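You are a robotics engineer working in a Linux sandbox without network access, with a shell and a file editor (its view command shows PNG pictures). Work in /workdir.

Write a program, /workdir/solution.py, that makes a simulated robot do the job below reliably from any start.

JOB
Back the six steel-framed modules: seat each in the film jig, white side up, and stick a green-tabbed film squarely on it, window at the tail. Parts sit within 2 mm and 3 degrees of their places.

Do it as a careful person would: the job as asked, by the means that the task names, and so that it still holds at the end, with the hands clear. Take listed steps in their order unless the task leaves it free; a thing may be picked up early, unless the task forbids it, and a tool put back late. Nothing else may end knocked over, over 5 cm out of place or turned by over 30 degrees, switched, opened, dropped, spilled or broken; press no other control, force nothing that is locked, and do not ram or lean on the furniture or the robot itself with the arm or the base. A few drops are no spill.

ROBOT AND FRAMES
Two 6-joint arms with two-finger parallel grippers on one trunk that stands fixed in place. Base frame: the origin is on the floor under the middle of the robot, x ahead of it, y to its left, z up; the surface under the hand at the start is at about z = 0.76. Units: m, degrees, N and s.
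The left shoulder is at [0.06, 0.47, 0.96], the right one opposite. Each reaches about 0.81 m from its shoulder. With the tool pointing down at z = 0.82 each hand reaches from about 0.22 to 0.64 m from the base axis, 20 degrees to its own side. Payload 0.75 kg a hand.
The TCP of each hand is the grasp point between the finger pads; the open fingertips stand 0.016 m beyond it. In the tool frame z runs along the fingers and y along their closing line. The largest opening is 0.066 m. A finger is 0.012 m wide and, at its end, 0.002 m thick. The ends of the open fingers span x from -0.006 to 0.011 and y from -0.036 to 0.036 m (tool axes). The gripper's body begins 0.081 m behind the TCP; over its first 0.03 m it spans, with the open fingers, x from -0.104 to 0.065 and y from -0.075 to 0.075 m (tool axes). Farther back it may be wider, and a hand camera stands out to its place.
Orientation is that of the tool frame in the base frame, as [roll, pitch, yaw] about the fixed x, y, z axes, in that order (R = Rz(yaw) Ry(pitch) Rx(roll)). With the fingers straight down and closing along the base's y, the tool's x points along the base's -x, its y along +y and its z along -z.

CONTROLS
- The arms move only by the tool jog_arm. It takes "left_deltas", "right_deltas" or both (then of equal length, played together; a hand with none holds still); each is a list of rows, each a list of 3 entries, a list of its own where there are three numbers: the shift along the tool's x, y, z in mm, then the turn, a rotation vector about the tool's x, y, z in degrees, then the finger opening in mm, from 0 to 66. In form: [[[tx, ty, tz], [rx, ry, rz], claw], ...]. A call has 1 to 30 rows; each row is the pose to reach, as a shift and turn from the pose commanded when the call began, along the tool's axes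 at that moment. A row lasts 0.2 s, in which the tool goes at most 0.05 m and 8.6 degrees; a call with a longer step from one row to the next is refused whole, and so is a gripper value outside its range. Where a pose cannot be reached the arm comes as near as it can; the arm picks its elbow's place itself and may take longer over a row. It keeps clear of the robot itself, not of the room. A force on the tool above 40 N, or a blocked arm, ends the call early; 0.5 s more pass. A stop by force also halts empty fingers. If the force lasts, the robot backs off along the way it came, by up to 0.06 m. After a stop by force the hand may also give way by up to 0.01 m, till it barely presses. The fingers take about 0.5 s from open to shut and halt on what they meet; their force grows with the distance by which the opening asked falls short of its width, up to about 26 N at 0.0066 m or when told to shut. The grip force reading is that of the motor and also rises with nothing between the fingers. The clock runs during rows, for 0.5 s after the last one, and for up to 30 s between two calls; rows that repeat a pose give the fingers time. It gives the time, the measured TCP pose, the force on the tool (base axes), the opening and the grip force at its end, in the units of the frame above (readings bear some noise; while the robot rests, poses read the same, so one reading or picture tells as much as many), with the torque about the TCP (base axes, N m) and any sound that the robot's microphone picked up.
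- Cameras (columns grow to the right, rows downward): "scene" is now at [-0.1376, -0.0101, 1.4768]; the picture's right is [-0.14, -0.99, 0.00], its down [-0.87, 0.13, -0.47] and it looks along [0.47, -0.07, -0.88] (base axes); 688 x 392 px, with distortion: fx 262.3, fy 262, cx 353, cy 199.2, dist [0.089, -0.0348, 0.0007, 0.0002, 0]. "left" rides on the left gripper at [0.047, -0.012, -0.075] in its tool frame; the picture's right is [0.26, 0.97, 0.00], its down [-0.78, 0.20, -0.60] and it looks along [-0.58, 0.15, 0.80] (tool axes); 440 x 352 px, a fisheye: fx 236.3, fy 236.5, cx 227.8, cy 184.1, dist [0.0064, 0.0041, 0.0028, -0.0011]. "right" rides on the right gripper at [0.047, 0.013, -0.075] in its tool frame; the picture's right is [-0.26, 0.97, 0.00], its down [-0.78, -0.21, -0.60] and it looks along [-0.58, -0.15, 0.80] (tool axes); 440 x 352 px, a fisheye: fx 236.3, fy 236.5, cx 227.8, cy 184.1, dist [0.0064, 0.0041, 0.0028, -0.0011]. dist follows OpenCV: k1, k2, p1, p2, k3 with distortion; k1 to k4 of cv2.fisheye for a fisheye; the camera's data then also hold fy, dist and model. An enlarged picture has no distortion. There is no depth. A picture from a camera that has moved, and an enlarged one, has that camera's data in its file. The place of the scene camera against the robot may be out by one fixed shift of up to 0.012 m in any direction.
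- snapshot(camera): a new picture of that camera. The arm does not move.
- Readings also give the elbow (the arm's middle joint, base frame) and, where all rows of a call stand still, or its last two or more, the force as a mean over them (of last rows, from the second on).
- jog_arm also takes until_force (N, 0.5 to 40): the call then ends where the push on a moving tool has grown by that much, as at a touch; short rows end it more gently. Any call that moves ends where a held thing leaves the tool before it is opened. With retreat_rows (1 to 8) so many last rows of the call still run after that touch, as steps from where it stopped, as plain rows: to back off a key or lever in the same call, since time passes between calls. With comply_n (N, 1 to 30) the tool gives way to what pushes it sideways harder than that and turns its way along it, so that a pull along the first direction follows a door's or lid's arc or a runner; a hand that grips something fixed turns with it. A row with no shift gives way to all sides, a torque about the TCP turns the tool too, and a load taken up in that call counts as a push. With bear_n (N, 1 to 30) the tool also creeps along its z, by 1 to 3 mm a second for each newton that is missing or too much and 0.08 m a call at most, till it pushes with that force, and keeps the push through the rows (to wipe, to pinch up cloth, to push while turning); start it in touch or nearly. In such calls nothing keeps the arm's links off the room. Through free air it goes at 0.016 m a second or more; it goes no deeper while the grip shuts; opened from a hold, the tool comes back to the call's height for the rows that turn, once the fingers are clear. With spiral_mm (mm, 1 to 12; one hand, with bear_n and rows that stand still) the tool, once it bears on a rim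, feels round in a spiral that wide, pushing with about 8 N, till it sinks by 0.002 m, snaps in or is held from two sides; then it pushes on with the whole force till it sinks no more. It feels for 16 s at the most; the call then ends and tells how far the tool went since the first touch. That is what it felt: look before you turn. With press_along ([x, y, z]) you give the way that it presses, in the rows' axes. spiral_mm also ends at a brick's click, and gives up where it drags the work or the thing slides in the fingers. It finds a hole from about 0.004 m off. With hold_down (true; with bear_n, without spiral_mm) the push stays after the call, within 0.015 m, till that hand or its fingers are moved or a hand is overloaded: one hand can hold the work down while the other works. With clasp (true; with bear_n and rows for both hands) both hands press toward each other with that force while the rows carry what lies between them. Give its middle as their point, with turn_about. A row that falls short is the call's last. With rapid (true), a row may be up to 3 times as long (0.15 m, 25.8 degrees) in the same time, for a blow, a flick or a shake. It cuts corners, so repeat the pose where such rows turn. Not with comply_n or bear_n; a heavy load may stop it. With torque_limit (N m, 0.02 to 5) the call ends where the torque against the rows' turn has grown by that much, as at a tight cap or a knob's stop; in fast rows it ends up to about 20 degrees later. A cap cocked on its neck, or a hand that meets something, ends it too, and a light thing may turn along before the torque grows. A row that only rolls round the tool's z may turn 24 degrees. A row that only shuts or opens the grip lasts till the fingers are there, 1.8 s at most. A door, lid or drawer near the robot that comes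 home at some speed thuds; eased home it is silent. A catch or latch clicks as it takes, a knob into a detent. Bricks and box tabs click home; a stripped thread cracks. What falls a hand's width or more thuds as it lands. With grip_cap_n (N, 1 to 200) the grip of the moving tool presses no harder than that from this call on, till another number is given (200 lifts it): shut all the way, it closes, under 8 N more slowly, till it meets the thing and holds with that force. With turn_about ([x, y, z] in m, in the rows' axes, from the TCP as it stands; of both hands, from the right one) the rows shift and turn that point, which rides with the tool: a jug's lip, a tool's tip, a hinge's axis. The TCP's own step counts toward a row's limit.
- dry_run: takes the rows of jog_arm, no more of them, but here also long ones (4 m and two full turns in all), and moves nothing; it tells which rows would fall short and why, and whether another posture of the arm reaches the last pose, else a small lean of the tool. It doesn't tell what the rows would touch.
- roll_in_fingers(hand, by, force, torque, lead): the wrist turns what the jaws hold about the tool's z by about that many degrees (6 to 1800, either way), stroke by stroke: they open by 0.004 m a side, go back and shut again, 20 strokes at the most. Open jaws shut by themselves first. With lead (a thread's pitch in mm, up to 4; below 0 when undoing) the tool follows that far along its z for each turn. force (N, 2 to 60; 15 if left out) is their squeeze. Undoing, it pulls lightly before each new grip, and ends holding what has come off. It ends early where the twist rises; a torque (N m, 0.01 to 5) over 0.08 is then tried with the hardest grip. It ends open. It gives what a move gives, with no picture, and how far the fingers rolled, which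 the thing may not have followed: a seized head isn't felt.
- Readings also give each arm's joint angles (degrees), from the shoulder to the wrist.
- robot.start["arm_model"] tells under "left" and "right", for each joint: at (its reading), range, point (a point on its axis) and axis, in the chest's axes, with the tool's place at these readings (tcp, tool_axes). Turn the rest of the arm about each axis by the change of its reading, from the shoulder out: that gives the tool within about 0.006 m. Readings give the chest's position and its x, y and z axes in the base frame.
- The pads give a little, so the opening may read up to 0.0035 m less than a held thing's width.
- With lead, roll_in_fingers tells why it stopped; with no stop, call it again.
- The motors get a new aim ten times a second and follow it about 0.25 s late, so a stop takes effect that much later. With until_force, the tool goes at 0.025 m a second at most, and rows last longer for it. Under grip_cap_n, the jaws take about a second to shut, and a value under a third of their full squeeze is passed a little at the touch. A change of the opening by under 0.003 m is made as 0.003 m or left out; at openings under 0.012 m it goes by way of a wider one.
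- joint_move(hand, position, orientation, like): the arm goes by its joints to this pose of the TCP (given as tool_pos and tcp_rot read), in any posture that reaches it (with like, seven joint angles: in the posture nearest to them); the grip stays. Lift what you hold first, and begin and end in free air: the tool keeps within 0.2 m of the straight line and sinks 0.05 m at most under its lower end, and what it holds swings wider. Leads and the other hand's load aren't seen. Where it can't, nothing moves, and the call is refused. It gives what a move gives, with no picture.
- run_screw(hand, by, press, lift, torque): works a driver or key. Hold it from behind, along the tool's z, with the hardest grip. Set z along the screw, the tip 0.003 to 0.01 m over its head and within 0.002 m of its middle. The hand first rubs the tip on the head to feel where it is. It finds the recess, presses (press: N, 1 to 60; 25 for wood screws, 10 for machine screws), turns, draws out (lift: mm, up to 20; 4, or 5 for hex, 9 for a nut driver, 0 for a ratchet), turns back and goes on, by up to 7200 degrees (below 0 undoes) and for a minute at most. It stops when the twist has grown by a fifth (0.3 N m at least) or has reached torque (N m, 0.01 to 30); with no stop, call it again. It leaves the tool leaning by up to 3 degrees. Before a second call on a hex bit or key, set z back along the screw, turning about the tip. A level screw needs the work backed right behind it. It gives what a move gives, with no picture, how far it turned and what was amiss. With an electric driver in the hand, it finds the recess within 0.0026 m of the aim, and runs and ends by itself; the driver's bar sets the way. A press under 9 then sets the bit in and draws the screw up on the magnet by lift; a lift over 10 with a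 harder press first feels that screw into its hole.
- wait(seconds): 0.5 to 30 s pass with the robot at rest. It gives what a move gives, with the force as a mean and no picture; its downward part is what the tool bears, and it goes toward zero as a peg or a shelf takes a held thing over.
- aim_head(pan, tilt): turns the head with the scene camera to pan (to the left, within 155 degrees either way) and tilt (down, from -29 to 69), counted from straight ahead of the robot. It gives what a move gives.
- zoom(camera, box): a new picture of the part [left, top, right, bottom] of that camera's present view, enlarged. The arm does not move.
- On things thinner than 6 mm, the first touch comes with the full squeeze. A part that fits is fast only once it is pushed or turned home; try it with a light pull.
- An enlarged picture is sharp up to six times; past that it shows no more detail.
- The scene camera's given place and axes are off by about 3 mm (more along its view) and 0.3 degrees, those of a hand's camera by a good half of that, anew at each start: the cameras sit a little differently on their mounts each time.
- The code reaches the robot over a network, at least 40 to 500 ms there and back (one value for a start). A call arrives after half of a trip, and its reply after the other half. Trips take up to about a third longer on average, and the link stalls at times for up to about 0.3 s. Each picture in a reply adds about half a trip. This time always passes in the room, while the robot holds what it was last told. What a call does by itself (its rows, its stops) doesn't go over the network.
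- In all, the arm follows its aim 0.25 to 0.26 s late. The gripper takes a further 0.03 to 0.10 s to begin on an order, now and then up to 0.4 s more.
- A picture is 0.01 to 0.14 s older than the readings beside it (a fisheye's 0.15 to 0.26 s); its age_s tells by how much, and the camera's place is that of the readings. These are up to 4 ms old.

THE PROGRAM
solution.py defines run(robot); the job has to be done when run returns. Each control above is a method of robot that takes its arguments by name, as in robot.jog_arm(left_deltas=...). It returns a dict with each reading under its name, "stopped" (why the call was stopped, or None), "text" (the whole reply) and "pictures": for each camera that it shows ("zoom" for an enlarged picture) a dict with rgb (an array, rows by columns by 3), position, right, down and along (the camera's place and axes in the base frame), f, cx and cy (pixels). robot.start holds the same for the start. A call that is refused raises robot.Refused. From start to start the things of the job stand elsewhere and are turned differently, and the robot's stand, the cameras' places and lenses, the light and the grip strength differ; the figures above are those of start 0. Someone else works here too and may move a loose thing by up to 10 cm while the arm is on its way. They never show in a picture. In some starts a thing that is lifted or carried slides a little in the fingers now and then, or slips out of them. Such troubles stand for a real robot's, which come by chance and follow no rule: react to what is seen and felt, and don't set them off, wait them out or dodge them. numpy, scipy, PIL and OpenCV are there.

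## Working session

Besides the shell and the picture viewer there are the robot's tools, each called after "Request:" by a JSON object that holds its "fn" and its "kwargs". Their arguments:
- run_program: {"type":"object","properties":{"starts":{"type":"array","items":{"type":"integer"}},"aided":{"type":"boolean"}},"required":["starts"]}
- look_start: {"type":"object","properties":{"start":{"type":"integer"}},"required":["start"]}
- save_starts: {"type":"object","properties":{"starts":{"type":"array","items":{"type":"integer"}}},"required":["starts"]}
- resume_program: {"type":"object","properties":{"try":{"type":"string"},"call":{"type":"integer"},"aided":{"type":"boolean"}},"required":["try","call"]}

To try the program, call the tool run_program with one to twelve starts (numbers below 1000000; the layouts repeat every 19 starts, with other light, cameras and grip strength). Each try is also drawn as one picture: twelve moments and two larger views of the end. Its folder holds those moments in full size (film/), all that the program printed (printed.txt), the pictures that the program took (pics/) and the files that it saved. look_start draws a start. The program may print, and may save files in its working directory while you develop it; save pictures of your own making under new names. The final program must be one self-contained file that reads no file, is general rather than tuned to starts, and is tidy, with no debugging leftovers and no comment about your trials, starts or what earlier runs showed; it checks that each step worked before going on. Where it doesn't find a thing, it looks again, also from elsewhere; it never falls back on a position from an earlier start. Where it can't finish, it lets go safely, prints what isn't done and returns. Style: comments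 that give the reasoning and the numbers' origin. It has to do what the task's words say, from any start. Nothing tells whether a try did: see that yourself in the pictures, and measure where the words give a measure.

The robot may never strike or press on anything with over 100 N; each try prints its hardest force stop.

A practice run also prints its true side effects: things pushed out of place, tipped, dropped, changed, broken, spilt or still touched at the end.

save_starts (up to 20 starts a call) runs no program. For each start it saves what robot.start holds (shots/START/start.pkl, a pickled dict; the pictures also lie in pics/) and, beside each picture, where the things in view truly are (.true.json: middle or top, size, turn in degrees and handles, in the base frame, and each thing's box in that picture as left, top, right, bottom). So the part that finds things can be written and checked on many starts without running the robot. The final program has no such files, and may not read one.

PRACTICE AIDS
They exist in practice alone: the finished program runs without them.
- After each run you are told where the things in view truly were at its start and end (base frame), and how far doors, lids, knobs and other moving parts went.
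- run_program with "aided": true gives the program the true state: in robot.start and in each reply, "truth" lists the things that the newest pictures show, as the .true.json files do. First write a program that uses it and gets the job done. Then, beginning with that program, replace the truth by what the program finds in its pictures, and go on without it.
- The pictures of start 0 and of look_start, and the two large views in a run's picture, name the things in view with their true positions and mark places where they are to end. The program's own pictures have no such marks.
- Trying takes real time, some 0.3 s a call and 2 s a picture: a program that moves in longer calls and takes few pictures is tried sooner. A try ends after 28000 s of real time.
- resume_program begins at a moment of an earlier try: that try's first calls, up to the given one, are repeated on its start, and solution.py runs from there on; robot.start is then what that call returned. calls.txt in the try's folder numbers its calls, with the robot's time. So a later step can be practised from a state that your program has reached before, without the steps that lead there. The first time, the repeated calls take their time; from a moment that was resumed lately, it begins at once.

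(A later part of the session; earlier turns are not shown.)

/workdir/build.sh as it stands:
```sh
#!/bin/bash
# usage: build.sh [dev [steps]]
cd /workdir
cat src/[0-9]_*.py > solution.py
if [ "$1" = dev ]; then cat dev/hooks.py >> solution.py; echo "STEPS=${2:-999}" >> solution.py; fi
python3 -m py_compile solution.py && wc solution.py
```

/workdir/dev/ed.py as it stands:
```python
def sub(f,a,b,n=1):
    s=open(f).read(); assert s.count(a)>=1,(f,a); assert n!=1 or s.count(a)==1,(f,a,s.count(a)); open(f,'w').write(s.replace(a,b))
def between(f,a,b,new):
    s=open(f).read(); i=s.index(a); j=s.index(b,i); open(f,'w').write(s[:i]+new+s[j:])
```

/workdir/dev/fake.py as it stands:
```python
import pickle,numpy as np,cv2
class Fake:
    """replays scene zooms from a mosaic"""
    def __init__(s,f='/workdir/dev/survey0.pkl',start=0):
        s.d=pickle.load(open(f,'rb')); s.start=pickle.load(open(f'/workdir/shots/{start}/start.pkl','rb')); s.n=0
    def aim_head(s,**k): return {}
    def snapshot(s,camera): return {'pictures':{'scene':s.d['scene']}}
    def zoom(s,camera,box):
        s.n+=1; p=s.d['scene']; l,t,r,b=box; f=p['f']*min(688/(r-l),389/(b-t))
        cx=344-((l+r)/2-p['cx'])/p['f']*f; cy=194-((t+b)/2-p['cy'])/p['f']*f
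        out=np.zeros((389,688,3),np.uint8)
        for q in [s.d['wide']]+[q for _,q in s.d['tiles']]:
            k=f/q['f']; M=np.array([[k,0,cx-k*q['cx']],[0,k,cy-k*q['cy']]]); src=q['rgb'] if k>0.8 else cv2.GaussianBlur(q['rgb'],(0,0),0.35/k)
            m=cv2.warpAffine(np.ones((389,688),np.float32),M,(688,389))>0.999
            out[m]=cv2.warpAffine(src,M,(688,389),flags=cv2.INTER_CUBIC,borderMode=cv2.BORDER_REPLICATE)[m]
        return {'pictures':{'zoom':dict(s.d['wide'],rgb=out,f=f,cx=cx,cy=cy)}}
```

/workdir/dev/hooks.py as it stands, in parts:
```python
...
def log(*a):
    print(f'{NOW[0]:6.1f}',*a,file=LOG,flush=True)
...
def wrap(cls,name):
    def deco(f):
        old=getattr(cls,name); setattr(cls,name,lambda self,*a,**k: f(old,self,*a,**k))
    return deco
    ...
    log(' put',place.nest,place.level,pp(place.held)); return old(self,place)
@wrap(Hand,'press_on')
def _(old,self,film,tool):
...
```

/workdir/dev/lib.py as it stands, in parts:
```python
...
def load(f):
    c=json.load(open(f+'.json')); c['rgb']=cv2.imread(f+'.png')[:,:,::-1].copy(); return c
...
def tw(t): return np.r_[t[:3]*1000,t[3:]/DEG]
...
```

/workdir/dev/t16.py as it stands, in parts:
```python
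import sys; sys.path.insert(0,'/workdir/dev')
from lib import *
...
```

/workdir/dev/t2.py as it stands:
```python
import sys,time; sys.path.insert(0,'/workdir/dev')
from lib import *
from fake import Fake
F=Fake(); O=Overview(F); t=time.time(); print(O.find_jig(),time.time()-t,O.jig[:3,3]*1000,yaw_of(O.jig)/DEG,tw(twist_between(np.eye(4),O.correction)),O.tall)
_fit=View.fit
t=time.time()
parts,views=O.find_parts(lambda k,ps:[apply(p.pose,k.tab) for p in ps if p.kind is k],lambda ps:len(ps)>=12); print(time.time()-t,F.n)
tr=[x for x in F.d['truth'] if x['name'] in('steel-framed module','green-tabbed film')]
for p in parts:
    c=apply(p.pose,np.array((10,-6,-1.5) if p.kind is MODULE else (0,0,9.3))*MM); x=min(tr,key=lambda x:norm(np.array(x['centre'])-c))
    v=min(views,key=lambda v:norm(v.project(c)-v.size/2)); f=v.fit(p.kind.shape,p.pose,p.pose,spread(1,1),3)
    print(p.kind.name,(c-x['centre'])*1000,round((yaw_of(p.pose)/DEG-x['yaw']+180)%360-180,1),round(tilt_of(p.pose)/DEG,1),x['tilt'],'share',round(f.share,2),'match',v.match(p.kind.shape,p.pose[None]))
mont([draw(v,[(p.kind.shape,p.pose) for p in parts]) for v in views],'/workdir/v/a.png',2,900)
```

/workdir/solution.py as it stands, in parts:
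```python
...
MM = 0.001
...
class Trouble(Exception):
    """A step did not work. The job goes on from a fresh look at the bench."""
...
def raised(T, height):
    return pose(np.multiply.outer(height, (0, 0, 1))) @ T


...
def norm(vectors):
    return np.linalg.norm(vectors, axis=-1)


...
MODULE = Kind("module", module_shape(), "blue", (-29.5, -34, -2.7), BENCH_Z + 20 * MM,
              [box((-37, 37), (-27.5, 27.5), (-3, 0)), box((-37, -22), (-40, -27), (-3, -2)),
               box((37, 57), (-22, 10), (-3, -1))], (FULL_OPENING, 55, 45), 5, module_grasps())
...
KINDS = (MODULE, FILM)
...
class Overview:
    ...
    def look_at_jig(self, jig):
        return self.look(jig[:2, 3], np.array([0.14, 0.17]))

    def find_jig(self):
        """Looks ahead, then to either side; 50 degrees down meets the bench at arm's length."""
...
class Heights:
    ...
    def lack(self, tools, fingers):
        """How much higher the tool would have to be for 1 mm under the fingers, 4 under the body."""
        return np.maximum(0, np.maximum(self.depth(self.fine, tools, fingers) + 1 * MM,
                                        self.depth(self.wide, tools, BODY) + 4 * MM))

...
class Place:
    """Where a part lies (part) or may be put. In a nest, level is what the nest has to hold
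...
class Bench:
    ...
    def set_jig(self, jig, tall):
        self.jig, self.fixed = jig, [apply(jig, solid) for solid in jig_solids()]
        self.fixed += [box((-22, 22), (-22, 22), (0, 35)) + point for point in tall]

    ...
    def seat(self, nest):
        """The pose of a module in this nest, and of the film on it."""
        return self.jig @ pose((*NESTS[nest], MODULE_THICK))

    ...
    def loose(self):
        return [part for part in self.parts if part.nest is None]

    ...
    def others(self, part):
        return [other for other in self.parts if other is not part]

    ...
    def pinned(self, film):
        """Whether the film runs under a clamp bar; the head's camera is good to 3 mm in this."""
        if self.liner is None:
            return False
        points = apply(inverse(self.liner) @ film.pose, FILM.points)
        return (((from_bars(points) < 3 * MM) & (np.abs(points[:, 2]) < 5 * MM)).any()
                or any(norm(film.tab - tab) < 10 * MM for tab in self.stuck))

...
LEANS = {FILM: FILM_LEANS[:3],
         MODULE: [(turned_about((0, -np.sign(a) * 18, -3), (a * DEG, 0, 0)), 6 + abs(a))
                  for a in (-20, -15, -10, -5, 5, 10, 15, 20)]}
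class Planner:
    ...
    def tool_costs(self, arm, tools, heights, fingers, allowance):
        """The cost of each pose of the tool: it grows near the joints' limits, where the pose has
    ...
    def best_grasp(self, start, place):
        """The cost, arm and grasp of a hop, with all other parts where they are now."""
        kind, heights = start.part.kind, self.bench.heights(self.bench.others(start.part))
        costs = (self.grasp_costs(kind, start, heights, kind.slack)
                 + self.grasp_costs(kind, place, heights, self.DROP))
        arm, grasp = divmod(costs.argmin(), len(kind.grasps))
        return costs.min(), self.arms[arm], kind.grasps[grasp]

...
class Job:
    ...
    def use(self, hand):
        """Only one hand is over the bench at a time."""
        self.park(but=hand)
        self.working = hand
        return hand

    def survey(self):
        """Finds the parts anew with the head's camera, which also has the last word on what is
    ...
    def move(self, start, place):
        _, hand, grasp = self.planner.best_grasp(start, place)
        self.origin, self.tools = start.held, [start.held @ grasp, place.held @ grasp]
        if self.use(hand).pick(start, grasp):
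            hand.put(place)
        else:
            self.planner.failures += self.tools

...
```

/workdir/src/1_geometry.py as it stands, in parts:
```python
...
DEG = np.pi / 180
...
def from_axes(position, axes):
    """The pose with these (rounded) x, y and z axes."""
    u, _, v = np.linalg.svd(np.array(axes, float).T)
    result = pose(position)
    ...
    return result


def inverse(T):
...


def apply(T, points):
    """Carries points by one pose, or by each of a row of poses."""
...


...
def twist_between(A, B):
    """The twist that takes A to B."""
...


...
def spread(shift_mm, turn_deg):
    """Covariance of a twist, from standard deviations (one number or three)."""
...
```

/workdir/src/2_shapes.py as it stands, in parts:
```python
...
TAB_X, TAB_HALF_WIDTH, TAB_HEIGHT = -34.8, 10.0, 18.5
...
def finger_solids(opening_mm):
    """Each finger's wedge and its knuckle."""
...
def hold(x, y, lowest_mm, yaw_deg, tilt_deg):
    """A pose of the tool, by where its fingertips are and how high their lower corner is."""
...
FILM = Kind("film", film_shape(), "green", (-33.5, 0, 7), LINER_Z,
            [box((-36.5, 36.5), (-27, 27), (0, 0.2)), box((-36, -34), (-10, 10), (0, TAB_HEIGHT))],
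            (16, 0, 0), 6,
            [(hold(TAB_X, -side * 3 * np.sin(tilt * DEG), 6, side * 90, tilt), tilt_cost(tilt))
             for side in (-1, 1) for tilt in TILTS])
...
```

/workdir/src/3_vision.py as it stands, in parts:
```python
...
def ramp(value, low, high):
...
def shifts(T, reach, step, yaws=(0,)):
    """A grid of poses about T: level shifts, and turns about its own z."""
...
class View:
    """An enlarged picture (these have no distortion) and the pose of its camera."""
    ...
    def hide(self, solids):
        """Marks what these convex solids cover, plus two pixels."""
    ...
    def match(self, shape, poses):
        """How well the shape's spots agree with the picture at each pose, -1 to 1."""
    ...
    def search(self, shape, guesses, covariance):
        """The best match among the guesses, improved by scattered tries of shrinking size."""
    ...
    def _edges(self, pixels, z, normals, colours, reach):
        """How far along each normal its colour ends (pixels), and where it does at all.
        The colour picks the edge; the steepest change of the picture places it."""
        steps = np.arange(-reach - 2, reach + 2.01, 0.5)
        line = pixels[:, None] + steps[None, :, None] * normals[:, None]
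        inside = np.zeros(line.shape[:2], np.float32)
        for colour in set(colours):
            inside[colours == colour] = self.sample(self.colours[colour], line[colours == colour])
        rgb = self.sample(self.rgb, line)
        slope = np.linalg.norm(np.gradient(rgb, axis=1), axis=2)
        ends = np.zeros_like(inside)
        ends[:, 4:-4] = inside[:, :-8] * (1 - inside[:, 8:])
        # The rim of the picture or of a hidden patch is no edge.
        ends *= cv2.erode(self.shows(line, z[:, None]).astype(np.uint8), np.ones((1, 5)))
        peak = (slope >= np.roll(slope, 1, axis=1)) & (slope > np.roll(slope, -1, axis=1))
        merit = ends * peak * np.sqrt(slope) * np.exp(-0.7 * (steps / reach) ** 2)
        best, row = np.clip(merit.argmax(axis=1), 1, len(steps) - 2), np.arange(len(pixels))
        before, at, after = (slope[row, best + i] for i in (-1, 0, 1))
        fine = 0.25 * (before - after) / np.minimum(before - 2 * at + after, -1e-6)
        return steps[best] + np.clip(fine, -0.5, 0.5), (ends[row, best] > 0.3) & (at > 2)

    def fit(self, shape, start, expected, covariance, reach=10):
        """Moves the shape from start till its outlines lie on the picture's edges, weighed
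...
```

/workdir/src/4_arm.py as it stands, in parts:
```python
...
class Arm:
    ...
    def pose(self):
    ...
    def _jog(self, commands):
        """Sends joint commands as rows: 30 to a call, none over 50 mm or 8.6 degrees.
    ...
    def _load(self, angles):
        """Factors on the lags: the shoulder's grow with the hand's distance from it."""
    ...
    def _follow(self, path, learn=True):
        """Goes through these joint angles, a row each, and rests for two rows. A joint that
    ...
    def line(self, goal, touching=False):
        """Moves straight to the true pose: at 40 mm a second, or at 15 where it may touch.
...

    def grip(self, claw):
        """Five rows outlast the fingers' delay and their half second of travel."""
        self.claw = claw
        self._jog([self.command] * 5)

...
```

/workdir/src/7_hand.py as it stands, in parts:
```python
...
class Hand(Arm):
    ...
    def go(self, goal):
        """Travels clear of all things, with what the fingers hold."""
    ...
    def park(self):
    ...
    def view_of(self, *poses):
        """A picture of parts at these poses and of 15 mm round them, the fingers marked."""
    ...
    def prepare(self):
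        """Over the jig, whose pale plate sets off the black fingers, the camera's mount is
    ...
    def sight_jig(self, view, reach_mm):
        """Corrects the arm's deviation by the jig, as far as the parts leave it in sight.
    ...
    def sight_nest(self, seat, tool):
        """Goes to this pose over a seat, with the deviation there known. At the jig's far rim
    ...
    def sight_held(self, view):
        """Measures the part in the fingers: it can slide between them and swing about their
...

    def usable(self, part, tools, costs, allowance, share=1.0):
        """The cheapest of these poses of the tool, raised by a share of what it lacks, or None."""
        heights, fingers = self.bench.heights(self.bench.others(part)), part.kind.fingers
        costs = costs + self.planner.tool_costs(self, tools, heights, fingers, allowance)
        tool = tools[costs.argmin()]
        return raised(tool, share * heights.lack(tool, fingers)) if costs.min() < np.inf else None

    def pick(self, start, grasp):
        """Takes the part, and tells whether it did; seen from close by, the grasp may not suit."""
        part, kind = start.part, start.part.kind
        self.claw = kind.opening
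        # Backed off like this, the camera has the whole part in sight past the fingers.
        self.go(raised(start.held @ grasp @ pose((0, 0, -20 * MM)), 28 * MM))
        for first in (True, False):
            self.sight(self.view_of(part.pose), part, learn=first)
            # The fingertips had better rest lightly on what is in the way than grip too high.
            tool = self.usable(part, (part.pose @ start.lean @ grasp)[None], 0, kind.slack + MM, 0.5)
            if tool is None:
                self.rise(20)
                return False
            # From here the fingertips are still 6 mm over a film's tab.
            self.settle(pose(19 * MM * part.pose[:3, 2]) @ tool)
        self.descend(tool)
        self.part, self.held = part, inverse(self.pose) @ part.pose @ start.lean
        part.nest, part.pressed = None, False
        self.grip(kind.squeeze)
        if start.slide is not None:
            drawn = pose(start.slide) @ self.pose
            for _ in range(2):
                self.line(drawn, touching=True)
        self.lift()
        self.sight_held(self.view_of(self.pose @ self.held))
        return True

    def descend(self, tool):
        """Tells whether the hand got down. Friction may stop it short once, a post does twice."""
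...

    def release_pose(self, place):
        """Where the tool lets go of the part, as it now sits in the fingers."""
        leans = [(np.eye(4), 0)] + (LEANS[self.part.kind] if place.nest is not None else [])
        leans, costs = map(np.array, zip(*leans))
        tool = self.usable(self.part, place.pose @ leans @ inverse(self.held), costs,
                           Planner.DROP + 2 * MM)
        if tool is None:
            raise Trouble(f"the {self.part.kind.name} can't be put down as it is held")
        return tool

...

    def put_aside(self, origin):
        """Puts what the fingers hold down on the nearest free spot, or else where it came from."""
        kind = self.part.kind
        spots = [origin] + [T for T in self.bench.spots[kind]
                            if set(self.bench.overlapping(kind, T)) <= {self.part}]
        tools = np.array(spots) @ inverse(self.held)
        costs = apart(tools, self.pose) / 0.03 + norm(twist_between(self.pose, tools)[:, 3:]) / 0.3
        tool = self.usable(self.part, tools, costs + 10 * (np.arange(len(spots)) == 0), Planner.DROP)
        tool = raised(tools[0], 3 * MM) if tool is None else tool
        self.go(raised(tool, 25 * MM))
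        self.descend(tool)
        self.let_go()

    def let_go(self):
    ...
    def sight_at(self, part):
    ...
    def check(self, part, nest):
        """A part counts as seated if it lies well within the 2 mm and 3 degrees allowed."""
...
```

Request:
{"fn": "run_program", "kwargs": {"starts": [11]}}

```text
start 11: the program ran to its end; ended at 361 s after 472 calls; force stops 0; side effects: none; picture: runs/031_start11/film.png
truly, at the start (base frame, m): steel-framed module middle [0.414, 0.469, 0.779], turned -3.0 degrees; green-tabbed film middle [0.424, -0.109, 0.784], turned 0.0 degrees; steel-framed module middle [0.415, 0.386, 0.779], turned -2.0 degrees; green-tabbed film middle [0.424, -0.172, 0.784], turned 0.0 degrees; steel-framed module middle [0.415, 0.302, 0.779], turned 2.0 degrees; green-tabbed film middle [0.394, -0.285, 0.784], turned 107.0 degrees; steel-framed module middle [0.521, 0.482, 0.779], turned -179.0 degrees; green-tabbed film middle [0.512, -0.109, 0.784], turned 0.0 degrees; steel-framed module middle [0.521, 0.399, 0.779], turned 177.0 degrees; green-tabbed film middle [0.512, -0.172, 0.784], turned 0.0 degrees; steel-framed module middle [0.521, 0.314, 0.779], turned 179.0 degrees; green-tabbed film middle [0.526, -0.253, 0.784], turned -28.0 degrees; module holder middle [0.468, 0.392, 0.768], turned -90.0 degrees; tweezer leaf middle [0.632, 0.122, 0.767], turned to 5.0 degrees (shut 5.0, open 0.0); plastic tweezers middle [0.632, 0.128, 0.762], turned 90.0 degrees; gel pick-up stick middle [0.632, 0.255, 0.822], turned 90.0 degrees
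truly, at the end (base frame, m): steel-framed module middle [0.414, 0.469, 0.779], turned -3.0 degrees; green-tabbed film middle [0.424, -0.109, 0.784], turned 0.0 degrees; steel-framed module middle [0.415, 0.386, 0.779], turned -2.0 degrees; green-tabbed film middle [0.424, -0.172, 0.784], turned 0.0 degrees; steel-framed module middle [0.415, 0.302, 0.779], turned 2.0 degrees; green-tabbed film middle [0.394, -0.285, 0.784], turned 107.0 degrees; steel-framed module middle [0.521, 0.482, 0.779], turned -179.0 degrees; green-tabbed film middle [0.512, -0.109, 0.784], turned 0.0 degrees; steel-framed module middle [0.521, 0.399, 0.779], turned 177.0 degrees; green-tabbed film middle [0.512, -0.171, 0.784], turned 0.0 degrees; steel-framed module middle [0.521, 0.314, 0.779], turned 179.0 degrees; green-tabbed film middle [0.526, -0.253, 0.784], turned -28.0 degrees; fresh backing film middle [0.642, -0.256, 0.761], turned 93.0 degrees; fresh backing film middle [0.696, -0.254, 0.761], turned 93.0 degrees; fresh backing film middle [0.646, -0.328, 0.761], turned 93.0 degrees; display module middle [0.758, -0.14, 0.77], turned 92.0 degrees
truly, parts that move: tweezer leaf turns from 5 (shut) to 0 (open) degrees: 5 at the start, 5 to 5 on the way, 5 at the end
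tilt 20 h 4 drop [-0.  -0.  -5.8  0.3  0.1 -0. ] was [ 1.  -0.7] hand [-0.1  0.   0. ]
    trims (0.6 0.7 1.0) (-0.3 0.0 1.4) (-0.3 0.0 1.4) (-0.3 0.0 1.5) (-0.2 0.1 1.4) (-0.3 0.0 1.4)
tilt 20 h 7 drop [ 0.  -0.1 -5.6  0.2  0.2 -0. ] was [-0.4  0.2] hand [-0.2 -0.1  0.2]
    trims (-1.1 -0.1 -2.8) (-0.3 -0.0 -1.7) (-0.2 0.1 -1.5) (-1.0 -0.4 -1.2) (0.6 0.1 -1.7) (0.3 -0.0 -1.6)
tilt 20 h 10 drop [  0.   -0.  -10.3   0.2   0.2  -0.1] was [ 5.1 -1.1] hand [-0.6 -0.6  0.6]
    trims (-1.4 -0.6 -1.8) (0.0 0.4 -1.5) (0.1 0.4 -1.3) (0.1 0.4 -1.2) (0.1 0.5 -1.1) (0.1 0.5 -1.0)
tilt 0 h 4 drop [ 0.1  0.  -6.   0.2  0.1 -0. ] was [-0.1  0.5] hand [ 0.  -0.1 -0. ]
    trims (0.9 -0.4 1.9) (0.2 0.1 1.7) (-0.2 -0.1 1.7) (-0.1 -0.2 1.8) (-0.2 -0.2 1.9) (-0.2 -0.3 1.9)
tilt 0 h 7 drop [-0.2 -0.2 -5.5  0.1  0.1 -0. ] was [-0.   0.1] hand [-0.7 -0.4  0.2]
    trims (-1.8 -1.3 -2.0) (1.0 0.7 -1.7) (0.8 0.5 -1.8) (0.7 0.5 -1.8) (0.6 0.4 -1.9) (0.5 0.4 -1.8)
tilt 0 h 10 drop [ -0.   -0.1 -12.9   0.1   0.1   0.1] was [ 0.4 -0.6] hand [ 0.  -0.1  0.1]
    trims (-0.1 0.1 2.1) (-0.2 0.1 2.2) (-0.1 0.1 2.3) (-0.0 0.1 2.4) (0.1 0.2 2.6) (-0.0 0.2 2.6)
tilt 10 h 4 drop [-0.   0.  -4.   0.1  0.  -0. ] was [-0.3  0.9] hand [-0.1  0.1  0.5]
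    trims (-0.3 0.1 -1.2) (-0.4 0.2 -1.2) (-0.1 -0.1 -0.7) (-0.0 -0.1 -0.5) (0.1 -0.0 -0.3) (0.4 0.2 -0.0)
tilt 10 h 7 drop [ 0.1  0.1 -5.9  0.1  0.1 -0. ] was [-0.4  0.8] hand [0.3 0.1 0.1]
    trims (-0.5 -0.9 -2.2) (-0.5 0.2 -2.0) (-0.3 0.2 -2.0) (-0.2 0.3 -1.9) (-0.7 0.0 -1.5) (-0.5 -0.1 -1.4)
tilt 10 h 10 drop [ -0.1  -0.  -11.2   0.1   0.1   0. ] was [0.2 0.7] hand [-0.2  0.   0.2]
    trims (-1.3 -0.5 -4.6) (0.8 0.1 0.0) (0.3 -0.1 0.2) (0.3 -0.1 0.5) (0.7 0.3 0.7) (0.8 0.3 0.8)
tilt 34 h 4 drop [-0.  -0.  -2.5 -0.2  0.3 -0.1] was [-0.1  0.8] hand [1.3 1.6 4.1]
    trims (1.2 2.0 4.4) (-1.6 -0.9 -4.3) (-0.5 -0.2 -0.9) (1.0 1.6 2.1) (-1.5 -1.2 -3.9) (-0.4 -0.0 -2.0)
tilt 34 h 7 drop [ 0.3  0.  -5.9 -0.2  0.4 -0.1] was [ 0.2 -0. ] hand [ 0.  -0.2 -0.7]
    trims (-1.5 -0.9 -2.7) (0.4 1.0 -0.5) (0.5 0.4 3.4) (0.2 -0.1 -1.5) (0.5 0.9 2.5) (0.4 0.6 -1.6)
tilt 34 h 10 drop [ 0.1  0.1 -8.8 -0.2  0.4 -0.1] was [-0.5  0.7] hand [1.8 2.4 8.6]
    trims (0.8 0.1 -1.8) (-0.4 -0.4 -3.0) (-0.5 -0.4 0.3) (0.8 1.0 2.2) (-1.0 -0.5 -2.5) (-1.5 -0.9 -1.6)
```

```bash
cd /workdir; cat > /tmp/e.py <<'P'
import sys; sys.path.insert(0,'/workdir/dev')
from ed import *
sub('src/3_vision.py','''        ends = np.zeros_like(inside)
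        ends[:, 4:-4] = inside[:, :-8] * (1 - inside[:, 8:])
''','''        # A shadow may look black too, but is still paler than the black thing that casts it.
        bright = rgb.max(axis=2) + 10
        paler = ramp(bright[:, 8:] / bright[:, :-8], 1.1, 1.35) * (colours == "black")[:, None]
        ends = np.zeros_like(inside)
        ends[:, 4:-4] = inside[:, :-8] * np.maximum(1 - inside[:, 8:], paler)
''')
P
cat > /tmp/t.py <<'P'
import sys; sys.path.insert(0,'/workdir/dev')
from lib import *
import re
def pic(run,t):
    best=None
    for l in open(f'runs/{run}/calls.txt'):
        m=re.match(r'\s*(\d+)\D.*?(\d+\.\d+)',l)
        if m and 'zoom' in l and abs(float(m[2])-t)<1.0: best=int(m[1])
    return best
for run,t in (('030_start48',602.8),('030_start48',606.2),('030_start57',885.7),('030_start57',888.3)):
    n=pic(run,t); f=[g for k in (n,n+1,n-1) for g in glob.glob(f'runs/{run}/pics/{k:03d}_zoom.png')][0][:-4]
    v=View(load(f)); 
    tool=v.camera@inverse(from_axes((.047,.013,-.075),[(-.26,.97,0),(-.78,-.21,-.6),(-.58,-.15,.8)]))
    v.hide(apply(tool,s) for s in finger_solids(0))
    for tilt in ([10] if '48' in run else [20]):
        g=hold(TAB_X,-3*np.sin(tilt*DEG),6,90,tilt); T=tool@inverse(g)
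        s=v.search(FILM.shape,shifts(T,.006,.002),spread(3,3)); ft=v.fit(FILM.shape,s,T,spread(4,4)); ft=v.fit(FILM.shape,ft.pose,T,spread(4,4))
        print(f,'%.2f %d'%(ft.share,ft.length),tw(twist_between(T,ft.pose)))
P
head -30 runs/030_start48/calls.txt | tail -4; python3 /tmp/t.py; python3 /tmp/e.py; python3 /tmp/t.py
```

```text
27 35.6 s dry_run
28 39.6 s jog_arm
29 39.7 s dry_run
30 43.5 s jog_arm
runs/030_start48/pics/487_zoom 0.00 0 [-5.42  3.85  5.27  0.   -0.   -0.  ]
runs/030_start48/pics/493_zoom 0.14 87 [ -4.72   3.51   2.15   8.82  -0.99 -24.9 ]
runs/030_start48/pics/487_zoom 0.00 0 [-5.42  3.85  5.27  0.   -0.   -0.  ]
runs/030_start48/pics/493_zoom 0.15 94 [ -6.34   3.05   3.24   7.81  -1.07 -22.7 ]Traceback (most recent call last):
  File "/tmp/t.py", line 11, in <module>
    n=pic(run,t); f=[g for k in (n,n+1,n-1) for g in glob.glob(f'runs/{run}/pics/{k:03d}_zoom.png')][0][:-4]
                    ~~~~~~~~~~~~~~~~~~~~~~~~~~~~~~~~~~~~~~~~~~~~~~~~~~~~~~~~~~~~~~~~~~~~~~~~~~~~~~~~^^^
IndexError: list index out of range
Traceback (most recent call last):
  File "/tmp/t.py", line 11, in <module>
    n=pic(run,t); f=[g for k in (n,n+1,n-1) for g in glob.glob(f'runs/{run}/pics/{k:03d}_zoom.png')][0][:-4]
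                    ~~~~~~~~~~~~~~~~~~~~~~~~~~~~~~~~~~~~~~~~~~~~~~~~~~~~~~~~~~~~~~~~~~~~~~~~~~~~~~~~^^^
IndexError: list index out of range
```

```bash
cd /workdir; cat runs/030_start48/pics/487_zoom.json; echo; grep -n zoom runs/030_start48/calls.txt | sed -n '1,16p' | tr '\n' ';'; echo; ls runs/030_start48/pics | grep zoom.png | head -16 | tr '\n' ' '
```

```text
{"position": [-0.1223, 0.0001, 1.4929], "right": [0.0014, -1.0, 0.0], "down": [-0.7662, -0.0011, -0.6426], "along": [0.6426, 0.0009, -0.7662], "f": 1045.1, "cx": -49.8, "cy": 158.9, "age_s": 0.105}
5:5 4.6 s zoom;6:6 5.2 s zoom;7:7 5.5 s zoom;8:8 6.0 s zoom;9:9 6.7 s zoom;10:10 9.1 s zoom;11:11 11.0 s zoom;12:12 11.3 s zoom;13:13 11.7 s zoom;14:14 12.2 s zoom;15:15 12.8 s zoom;16:16 15.3 s zoom;21:21 25.8 s zoom;31:31 43.5 s zoom;39:39 60.8 s zoom;46:46 65.6 s zoom;
005_zoom.png 006_zoom.png 007_zoom.png 008_zoom.png 009_zoom.png 010_zoom.png 011_zoom.png 013_zoom.png 014_zoom.png 015_zoom.png 016_zoom.png 017_zoom.png 024_zoom.png 036_zoom.png 047_zoom.png 054_zoom.png 
```

```bash
cd /workdir; cat > dev/pics.py <<'P'
import glob,re
def pic(run,t):
    ts=[float(l.split()[1]) for l in open(f'/workdir/runs/{run}/calls.txt') if l.strip().endswith('zoom')]
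    fs=sorted(glob.glob(f'/workdir/runs/{run}/pics/*_zoom.png'),key=lambda f:int(f.split('/')[-1].split('_')[0]))
    assert len(ts)==len(fs),(len(ts),len(fs))
    return fs[min(range(len(ts)),key=lambda i:abs(ts[i]-t-.3))][:-4]
P
python3 - <<'P'
s=open('/tmp/t.py').read()
a=s.index('def pic'); b=s.index('for run,t in')
s=s[:a]+'from pics import pic\n'+s[b:]
s=s.replace("n=pic(run,t); f=[g for k in (n,n+1,n-1) for g in glob.glob(f'runs/{run}/pics/{k:03d}_zoom.png')][0][:-4]","f=pic(run,t)")
open('/tmp/t.py','w').write(s)
P
echo new; python3 /tmp/t.py; echo old; sed "s/^from lib import \*/from lib import *\nexec(open('old\/src_0945\/3_vision.py').read().replace('def hide(self, points)','def hide0(self, points)').replace('    def sample(','    def hide(self,ss): [self.hide0(s) for s in ss]\\\\n    def sample('))/" /tmp/t.py > /tmp/t2.py; python3 /tmp/t2.py
```

```text
new
/workdir/runs/030_start48/pics/532_zoom 0.31 69 [ 7.12  9.55  2.43 -2.17  1.27  4.86]
/workdir/runs/030_start48/pics/537_zoom 0.21 84 [-5.77 -0.09 -2.27  0.28 -2.57 -0.13]
/workdir/runs/030_start57/pics/693_zoom 0.03 11 [-0.    0.49 -0.07  0.03 -0.06 -0.41]
/workdir/runs/030_start57/pics/696_zoom 0.17 69 [-6.14 -1.   -6.08  3.42 -3.06 -0.56]
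old
/workdir/runs/030_start48/pics/532_zoom 0.22 48 [ 5.6   7.82  0.12 -0.94  0.44 -0.34]
/workdir/runs/030_start48/pics/537_zoom 0.20 80 [-7.21 -1.36  2.87 -0.59  1.35 -0.21]
/workdir/runs/030_start57/pics/693_zoom 0.03 11 [-0.    0.49 -0.07  0.03 -0.06 -0.41]
/workdir/runs/030_start57/pics/696_zoom 0.17 69 [-6.14 -1.   -6.08  3.42 -3.06 -0.56]
```

```bash
cd /workdir; sed -i 's/hold(TAB_X,-3\*np.sin(tilt\*DEG),6,90,tilt)/hold(TAB_X,3*np.sin(tilt*DEG),6,-90,tilt)/' /tmp/t.py /tmp/t2.py; echo new; python3 /tmp/t.py; echo old; python3 /tmp/t2.py
```

```text
new
/workdir/runs/030_start48/pics/532_zoom 0.93 918 [-0.6   0.03 -3.83  0.38 -0.02  0.05]
/workdir/runs/030_start48/pics/537_zoom 0.79 641 [-0.61  0.02 -3.9   0.33 -0.2   0.1 ]
/workdir/runs/030_start57/pics/693_zoom 0.94 844 [-0.89  0.41 -8.74 -1.84  0.43 -0.28]
/workdir/runs/030_start57/pics/696_zoom 0.83 607 [-0.91  0.39 -8.73 -1.92 -0.   -0.34]
old
/workdir/runs/030_start48/pics/532_zoom 0.93 915 [-0.6   0.03 -3.83  0.38 -0.03  0.05]
/workdir/runs/030_start48/pics/537_zoom 0.54 445 [-0.69  0.67 -2.62 -1.11  2.   -1.22]
/workdir/runs/030_start57/pics/693_zoom 0.88 789 [-0.89  0.42 -8.75 -1.84  0.46 -0.28]
/workdir/runs/030_start57/pics/696_zoom 0.79 581 [-0.92  0.39 -8.74 -1.95 -0.06 -0.35]
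```

```bash
cd /workdir; cat > /tmp/e.py <<'P'
import sys; sys.path.insert(0,'/workdir/dev')
from ed import *
sub('src/4_arm.py','''    def grip(self, claw):''','''    def rest(self):
        """Takes the lead out of the command, or a joint that is stuck may still break loose."""
        self._follow([self.angles], learn=False)

    def grip(self, claw):''')
between('src/7_hand.py','    def usable(','    def pick(','''    def usable(self, part, tools, costs, allowance, share=1.0, least=0.0):
        """The cheapest of these poses of the tool, or None. It is raised by a share of the height
        that it lacks, and at least by so much."""
        heights, fingers = self.bench.heights(self.bench.others(part)), part.kind.fingers
        costs = costs + self.planner.tool_costs(self, tools, heights, fingers, allowance)
        tool = tools[costs.argmin()]
        lift = max(least, share * heights.lack(tool, fingers))
        return raised(tool, lift) if costs.min() < np.inf else None

''')
between('src/7_hand.py','    def release_pose(','    def put_aside(','''    def release_pose(self, place, least=0.0):
        """Where the tool lets go of the part, as it now sits in the fingers."""
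        leans = [(np.eye(4), 0)] + (LEANS[self.part.kind] if place.nest is not None else [])
        leans, costs = map(np.array, zip(*leans))
        tool = self.usable(self.part, place.pose @ leans @ inverse(self.held), costs,
                           Planner.DROP + 2 * MM, least=least)
        if tool is None:
            raise Trouble(f"the {self.part.kind.name} can't be put down as it is held")
        return tool

    def aligned(self, goal, within):
        """Whether all of the held part is so near its goal sideways, and within 3.5 mm in height."""
        points = apply(self.held, self.part.kind.points)
        miss = apply(self.pose, points) - apply(goal, points)
        return norm(miss[:, :2]).max() < within and np.abs(miss[:, 2]).max() < 3.5 * MM

    def align(self, place, goal, within):
        """Brings the tool to goal() and looks, till a look confirms it; tells whether one did.
        Each trim leaves some 0.7 mm at random, so it is repeated till one turns out well."""
        for slack in (1, 1, 1.2, 1.4, 1.7):
            target = goal()
            for _ in range(6):
                if self.aligned(target, 0.85 * slack * within):
                    break
                self.line(target)
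            self.rest()
            view = self.view_of(place.pose, self.pose @ self.held)
            self.sight_held(view)
            self.sight_jig(view, 4)
            if self.aligned(goal(), slack * within):
                return True
        return False

    def put(self, place):
        """Puts the part down. One that is only put aside may lie anyhow, since it is measured
        again when it is taken."""
        kind, over = self.part.kind, raised(self.release_pose(place), 35 * MM)
        for_good = place.nest is not None and place.level == KINDS.index(kind)
        if place.nest is None:
            self.go(over)
        else:
            self.sight_nest(place.pose, over)
        if for_good and kind is FILM:
            # The glue holds at the first touch, and a held film that meets a post swings aside.
            # So it is aligned just over the posts, 4.2 mm high here, and settles between them
            # when the fingers open. They leave it 0.75 mm each way.
            if not self.align(place, lambda: self.release_pose(place, 8.5 * MM), 0.65 * MM):
                raise Trouble("the film does not get square over its module")
        else:
            for _ in range(4):
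                # From 13 mm up a part is still 6 mm over the posts, whose lead-ins take 2.5 mm
                # of error. If it lands on one all the same, the hand goes back up and aims anew.
                self.align(place, lambda: raised(self.release_pose(place), 13 * MM),
                           (4 if place.nest is None else 1.2) * MM)
                if self.descend(raised(self.release_pose(place), -1 * MM)) or place.nest is None:
                    break
        part = self.let_go()
        part.pose = place.pose
        self.sight_at(part)
        if for_good:
            self.check(part, place.nest)

''')
sub('dev/hooks.py','''@wrap(Hand,'press_on')''','''@wrap(Hand,'align')
def _(old,self,place,goal,within):
    r=old(self,place,goal,within); log('   ALIGN',r,tw(twist_between(goal()@self.held,self.pose@self.held)),'h %.1f'%(((self.pose@self.held)[2,3]-place.pose[2,3])*1000)); return r
@wrap(Hand,'press_on')''')
P
python3 /tmp/e.py; cat > dev/x2.py <<'P'

# experiment: films let go with an offset
def experiment(robot):
    job=Job(robot); job.park(); assert job.overview.find_jig(); b=job.bench; b.set_jig(job.overview.jig,job.overview.tall); job.survey()
    for h in job.hands: job.use(h).prepare()
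    def hop(kind,nest,off=(0,0)):
        T=b.seat(nest)@pose((off[0]*MM,off[1]*MM,0)); pl=Place(T,nest=nest,level=KINDS.index(kind))
        st=min((Place(p.pose,p) for p in b.loose() if p.kind is kind and not (kind is FILM and b.pinned(p))),key=lambda s:job.planner.best_grasp(s,pl)[0])
        try: job.move(st,pl)
        except Trouble as t: print('  ',t)
        st.part.nest=nest
        print(kind.name,nest,off,'->',tw(twist_between(b.seat(nest),st.part.pose)),'t',NOW[0]); return st.part
    for n in (0,1,2): hop(MODULE,n)
    for n,off in ((0,(0,1.5)),(2,(2.2,0)),(1,(0,-2.8))): hop(FILM,n,off)
    job.park(); v=job.overview.look_at_jig(b.jig)
_run=experiment
P
./build.sh dev >/dev/null; cat dev/x2.py >> solution.py
```

```text
(no output)
```

Request:
{"fn": "run_program", "kwargs": {"starts": [17]}}

```text
start 17: the program ran to its end; ended at 419 s after 385 calls; force stops 0; side effects: tabbed film is still touched; picture: runs/032_start17/film.png
truly, at the start (base frame, m): steel-framed module middle [0.356, 0.368, 0.779], turned -1.0 degrees; green-tabbed film middle [0.325, -0.179, 0.784], turned -107.0 degrees; steel-framed module middle [0.359, 0.285, 0.779], turned 0.0 degrees; green-tabbed film middle [0.374, -0.272, 0.784], turned 0.0 degrees; steel-framed module middle [0.363, 0.202, 0.779], turned 5.0 degrees; green-tabbed film middle [0.33, -0.378, 0.783], turned -42.0 degrees; steel-framed module middle [0.461, 0.385, 0.779], turned -177.0 degrees; green-tabbed film middle [0.432, -0.19, 0.784], turned -168.0 degrees; steel-framed module middle [0.465, 0.302, 0.779], turned 179.0 degrees; green-tabbed film middle [0.462, -0.272, 0.784], turned 0.0 degrees; steel-framed module middle [0.468, 0.218, 0.779], turned -178.0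 degrees; green-tabbed film middle [0.487, -0.359, 0.784], turned -65.0 degrees; tweezer leaf middle [0.582, 0.022, 0.767], turned to 5.0 degrees (shut 5.0, open 0.0); plastic tweezers middle [0.582, 0.028, 0.762], turned 90.0 degrees; module holder middle [0.412, 0.293, 0.768], turned -88.0 degrees; gel pick-up stick middle [0.582, 0.155, 0.822], turned 90.0 degrees
truly, at the end (base frame, m): steel-framed module middle [0.356, 0.368, 0.779], turned -1.0 degrees; green-tabbed film middle [0.325, -0.179, 0.784], turned -107.0 degrees; steel-framed module middle [0.359, 0.285, 0.779], turned 0.0 degrees; green-tabbed film middle [0.296, -0.482, 1.013], turned -89.0 degrees; steel-framed module middle [0.368, -0.094, 0.784], turned 0.0 degrees; green-tabbed film middle [0.33, -0.378, 0.783], turned -42.0 degrees; steel-framed module middle [0.368, -0.006, 0.784], turned 0.0 degrees; green-tabbed film middle [0.359, 0.088, 0.795], turned 0.0 degrees; steel-framed module middle [0.368, 0.082, 0.784], turned 0.0 degrees; green-tabbed film middle [0.358, -0.089, 0.795], turned 0.0 degrees; steel-framed module middle [0.468, 0.218, 0.779], turned -178.0 degrees; green-tabbed film middle [0.487, -0.359, 0.784], turned -65.0 degrees; module holder middle [0.412, 0.293, 0.768], turned -88.0 degrees; spent liner middle [0.459, 0.579, 0.761], its own corners [[0.458, 0.439, 0.763], [0.594, 0.615, 0.762], [0.461, 0.717, 0.77], [0.325, 0.542, 0.76]], 100% lying open; spent liner middle [0.45, 0.591, 0.761], its own corners [[0.526, 0.474, 0.762], [0.542, 0.695, 0.763], [0.374, 0.707, 0.76], [0.358, 0.486, 0.765]], 100% lying open; spent liner middle [0.475, 0.565, 0.76], its own corners [[0.514, 0.431, 0.76], [0.593, 0.638, 0.761], [0.436, 0.699, 0.761], [0.357, 0.491, 0.76]],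 100% lying open
truly, parts that move: tweezer leaf turns from 5 (shut) to 0 (open) degrees: 5 at the start, 5 to 5 on the way, 5 at the end
   the module in nest 1 does not seem to be seated
module 0 (0, 0) -> [-0.6  0.4 -1.7 -0.4  2.9  0.2] t 117.3
module 1 (0, 0) -> [-1.2  0.4 -0.4 -0.5 -1.6 -0. ] t 170.5
module 2 (0, 0) -> [-0.9 -0.2 -0.5 -1.  -1.4 -0. ] t 229.1
   the film does not get square over its module
film 0 (0, 1.5) -> [-1.2  2.3 10.4  0.2  0.2 -0.1] t 301.3
film 2 (2.2, 0) -> [ 1.  -0.3  0.4  0.1  0.1  0.4] t 357.0
   the film does not get square over its module
film 1 (0, -2.8) -> [-1.1 -2.   9.7 -0.   0.4  0.1] t 407.6
```

```bash
cd /workdir; awk '$1>=268 && $1<=302' runs/032_start17/log.txt | cut -c1-130; grep ALIGN runs/032_start17/log.txt
```

```text
 268.7       line   [-1.1 -0.5 -0.1] turn 0.1 F [-0.7 -1.6 -0.4]
 270.2       line   [-0.9 -0.3 -0. ] turn 0.1 F [-0.4 -0.6  0.1]
 271.6       line   [-0.7 -0.2  0.2] turn 0.1 F [-1.5 -1.2  0.8]
 273.1       line   [-0.5 -0.  -0. ] turn 0.1 F [-0.5 -0.9  0. ]
 274.6       line   [-0.3  0.3 -0. ] turn 0.2 F [2.1 2.9 0.2]
 276.1     held 0.90 687 m0.39 w 0.0 28.4 slip [-0.  -0.  -0.   0.1 -0.1 -0. ] 
 276.1     jig True 0.78 1065 tip moved [-0.3 -0.1  0. ] [-0.1  0.  -0.1] o040
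 278.0       line   [ 0.6 -0.  -0.1] turn 0.5 F [ 3.3  6.8 -0.3]
 279.5       line   [ 0.5 -0.  -0.1] turn 0.5 F [-2.9 -3.6  0.4]
 280.9       line   [0.2 0.4 0.1] turn 0.5 F [-1.1 -0.9 -1. ]
 282.4     held 0.93 713 m0.44 w 0.0 28.5 slip [ 0.   0.   0.   0.5 -0.2 -0. ] 
 282.4     jig True 0.81 1104 tip moved [ 0.2 -0.  -0. ] [0. 0. 0.] o041
 284.3       line   [-0.7  1.1  0.3] turn 1.0 F [ 1.8  2.9 -1.5]
 285.7       line   [ 0.6 -0.6  1. ] turn 0.7 F [-3.7 -5.6 -1.6]
 287.2       line   [-0.9  0.7  1.2] turn 0.8 F [ 1.1  1.9 -1.3]
 288.6       line   [-0.8  0.9  1.2] turn 0.8 F [ 2.5  5.6 -1.7]
 290.1       line   [-0.4  0.6  1.2] turn 0.9 F [-0.1  0.2 -0.6]
 291.5       line   [0.9 0.6 1. ] turn 1.0 F [2.3 4.7 0.3]
 293.0     held 0.89 685 m0.42 w 0.0 28.1 slip [ 0.   0.  -0.2 -0.5  0.2  0. ] 
 293.0     jig True 0.81 1121 tip moved [-0.   0.1 -0. ] [-0. -0. -0.] o042
 294.9       line   [0.9 0.6 1.2] turn 0.3 F [-0.2  0.  -0.3]
 296.4       line   [0.4 0.6 1.2] turn 0.3 F [ 1.7  4.3 -1.7]
 297.8     held 0.89 681 m0.41 w 0.0 28.4 slip [-0.1 -0.   0.1  0.  -0.  -0. ] 
 297.8     jig True 0.81 1113 tip moved [-0.1  0.   0.1] [ 0. -0. -0.] o043
 299.9       line   [-0.   0.2  2.1] turn 0.2 F [ 1.2  0.8 -1.3]
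 301.3     held 0.90 691 m0.40 w 0.0 28.8 slip [-0.   0.   0.  -0.1  0.  -0. ] 
 301.3     jig True 0.81 1115 tip moved [-0. -0.  0.] [-0. -0.  0.] o044
 301.3    ALIGN False [-1.2  0.8  1.9  0.2  0.2 -0.1] h 10.4
 301.3  pick right film [ 428.4 -193.8  774.2   -0.3   -0.3 -168.2] tilt 20 x -35  
 107.4    ALIGN True [-0.6  0.4  1.7 -0.4 -0.4 -0.1] h 14.7
 159.3    ALIGN True [-0.1  0.5  1.6 -0.1 -0.1  0. ] h 14.6
 219.1    ALIGN True [ 0.4  0.1  1.7 -0.5 -0.  -0. ] h 14.7
 301.3    ALIGN False [-1.2  0.8  1.9  0.2  0.2 -0.1] h 10.4
 350.4    ALIGN True [-0.5 -0.5  0.4 -0.5  0.4 -0. ] h 8.9
 407.6    ALIGN False [-1.1  0.8  1.2 -0.   0.4  0.1] h 9.7
```

```bash
cd /workdir; cat > /tmp/e.py <<'P'
import sys; sys.path.insert(0,'/workdir/dev')
from ed import *
sub('src/4_arm.py','''        """Takes the lead out of the command, or a joint that is stuck may still break loose."""
        self._follow([self.angles], learn=False)
''','''        """Takes the lead off shoulder and elbow, where one that stuck might still break loose."""
        angles, command = self.angles, self.command.copy()
        command[1:3] = (angles + (self.lags * self._load(angles)).mean(axis=0))[1:3]
        if np.abs(command - self.command).max() > 0.3 * DEG:
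            self._jog([command] * 2)
''')
sub('src/7_hand.py','''                self.line(target)
            self.rest()
''','''                self.line(target)
                self.rest()
''')
sub('src/7_hand.py','0.85 * slack * within','0.75 * slack * within')
sub('src/7_hand.py','8.5 * MM), 0.65 * MM)','8.5 * MM), 0.9 * MM)')
sub('src/7_hand.py','(4 if place.nest is None else 1.2)','(4 if place.nest is None else 1.5)')
sub('dev/x2.py','((0,(0,1.5)),(2,(2.2,0)),(1,(0,-2.8)))','((0,(0,2.8)),(2,(-2.8,0)),(1,(0,-2.8)))')
P
python3 /tmp/e.py; ./build.sh dev >/dev/null; cat dev/x2.py >> solution.py
```

```text
(no output)
```

Request:
{"fn": "run_program", "kwargs": {"starts": [17]}}

```text
start 17: the program ran to its end; ended at 386 s after 339 calls; force stops 0; side effects: none; picture: runs/033_start17/film.png
truly, at the start (base frame, m): steel-framed module middle [0.356, 0.368, 0.779], turned -1.0 degrees; green-tabbed film middle [0.325, -0.179, 0.784], turned -107.0 degrees; steel-framed module middle [0.359, 0.285, 0.779], turned 0.0 degrees; green-tabbed film middle [0.374, -0.272, 0.784], turned 0.0 degrees; steel-framed module middle [0.363, 0.202, 0.779], turned 5.0 degrees; green-tabbed film middle [0.33, -0.378, 0.783], turned -42.0 degrees; steel-framed module middle [0.461, 0.385, 0.779], turned -177.0 degrees; green-tabbed film middle [0.432, -0.19, 0.784], turned -168.0 degrees; steel-framed module middle [0.465, 0.302, 0.779], turned 179.0 degrees; green-tabbed film middle [0.462, -0.272, 0.784], turned 0.0 degrees; steel-framed module middle [0.468, 0.218, 0.779], turned -178.0 degrees; green-tabbed film middle [0.487, -0.359, 0.784], turned -65.0 degrees; tweezer leaf middle [0.582, 0.022, 0.767], turned to 5.0 degrees (shut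 5.0, open 0.0); plastic tweezers middle [0.582, 0.028, 0.762], turned 90.0 degrees; module holder middle [0.412, 0.293, 0.768], turned -88.0 degrees; gel pick-up stick middle [0.582, 0.155, 0.822], turned 90.0 degrees
truly, at the end (base frame, m): steel-framed module middle [0.356, 0.368, 0.779], turned -1.0 degrees; green-tabbed film middle [0.325, -0.179, 0.784], turned -107.0 degrees; steel-framed module middle [0.359, 0.285, 0.779], turned 0.0 degrees; green-tabbed film middle [0.357, 0.001, 0.795], turned 0.0 degrees; steel-framed module middle [0.368, -0.094, 0.784], turned 0.0 degrees; green-tabbed film middle [0.33, -0.378, 0.783], turned -42.0 degrees; steel-framed module middle [0.368, -0.006, 0.784], turned 0.0 degrees; green-tabbed film middle [0.358, 0.088, 0.795], turned 0.0 degrees; steel-framed module middle [0.368, 0.082, 0.784], turned 0.0 degrees; green-tabbed film middle [0.357, -0.087, 0.795], turned 0.0 degrees; steel-framed module middle [0.468, 0.218, 0.779], turned -178.0 degrees; green-tabbed film middle [0.487, -0.359, 0.784], turned -65.0 degrees; module holder middle [0.412, 0.293, 0.768], turned -88.0 degrees; spent liner middle [0.459, 0.579, 0.761], its own corners [[0.458, 0.439, 0.763], [0.594, 0.615, 0.762], [0.461, 0.717, 0.77], [0.325, 0.542, 0.76]], 100% lying open; spent liner middle [0.45, 0.591, 0.761], its own corners [[0.526, 0.474, 0.762], [0.542, 0.695, 0.763], [0.374, 0.707, 0.76], [0.358, 0.486, 0.765]], 100% lying open; spent liner middle [0.475, 0.565, 0.76], its own corners [[0.514, 0.431, 0.76], [0.593, 0.638, 0.761], [0.436, 0.699, 0.761], [0.357, 0.491, 0.76]], 100% lying open
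truly, parts that move: tweezer leaf turns from 5 (shut) to 0 (open) degrees: 5 at the start, 5 to 5 on the way, 5 at the end
module 0 (0, 0) -> [-0.4  0.2  0.3 -0.  -0.3 -0.2] t 106.7
module 1 (0, 0) -> [-1.3  0.4 -0.5 -0.3 -1.7  0. ] t 156.4
module 2 (0, 0) -> [-0.7 -0.1 -0.5 -1.3 -1.2  0.2] t 209.1
film 0 (0, 2.8) -> [-0.9  0.7  0.6 -0.1  0.2 -0. ] t 262.1
film 2 (-2.8, 0) -> [ 0.  -0.4  0.5 -0.  -0.1  0.3] t 311.3
film 1 (0, -2.8) -> [-0.9  0.8  0.5  0.1  0.2  0. ] t 375.1
```

```bash
cd /workdir; r=$(ls -d runs/*_start17 | tail -1); grep -E "ALIGN| put" $r/log.txt; tail -3 $r/calls.txt
```

```text
  75.8  put 0 0 [354.1 -91.5 785.    0.    0.   -0.2]
  97.0    ALIGN True [-0.7  0.6 -1.7 -0.6 -0.1 -0.1] h 11.3
 129.9  put 1 0 [354.5  -3.5 785.    0.    0.   -0.2]
 145.2    ALIGN True [-1.   0.3 -0.6  0.1 -0.5 -0. ] h 12.4
 179.4  put 2 0 [354.8  84.4 785.    0.    0.   -0.2]
 199.2    ALIGN True [ 0.   0.2  0.1 -0.2 -0.3  0.1] h 13.1
 239.0  put 0 1 [354.1 -88.7 785.    0.    0.   -0.2]
 255.3    ALIGN True [-0.9  0.4 -0.5 -0.   0.4 -0. ] h 8.0
 279.0  put 2 1 [352.   84.5 785.    0.    0.   -0.2]
 304.7    ALIGN True [-0.2 -0.8 -0.   0.  -0.5 -0. ] h 8.5
 335.9  put 1 1 [354.4  -6.3 785.    0.    0.   -0.2]
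 368.3    ALIGN True [-0.8 -0.1  2.  -0.6  0.9  0. ] h 10.5
337 384.9 s jog_arm
338 385.8 s joint_move
339 385.9 s zoom
```

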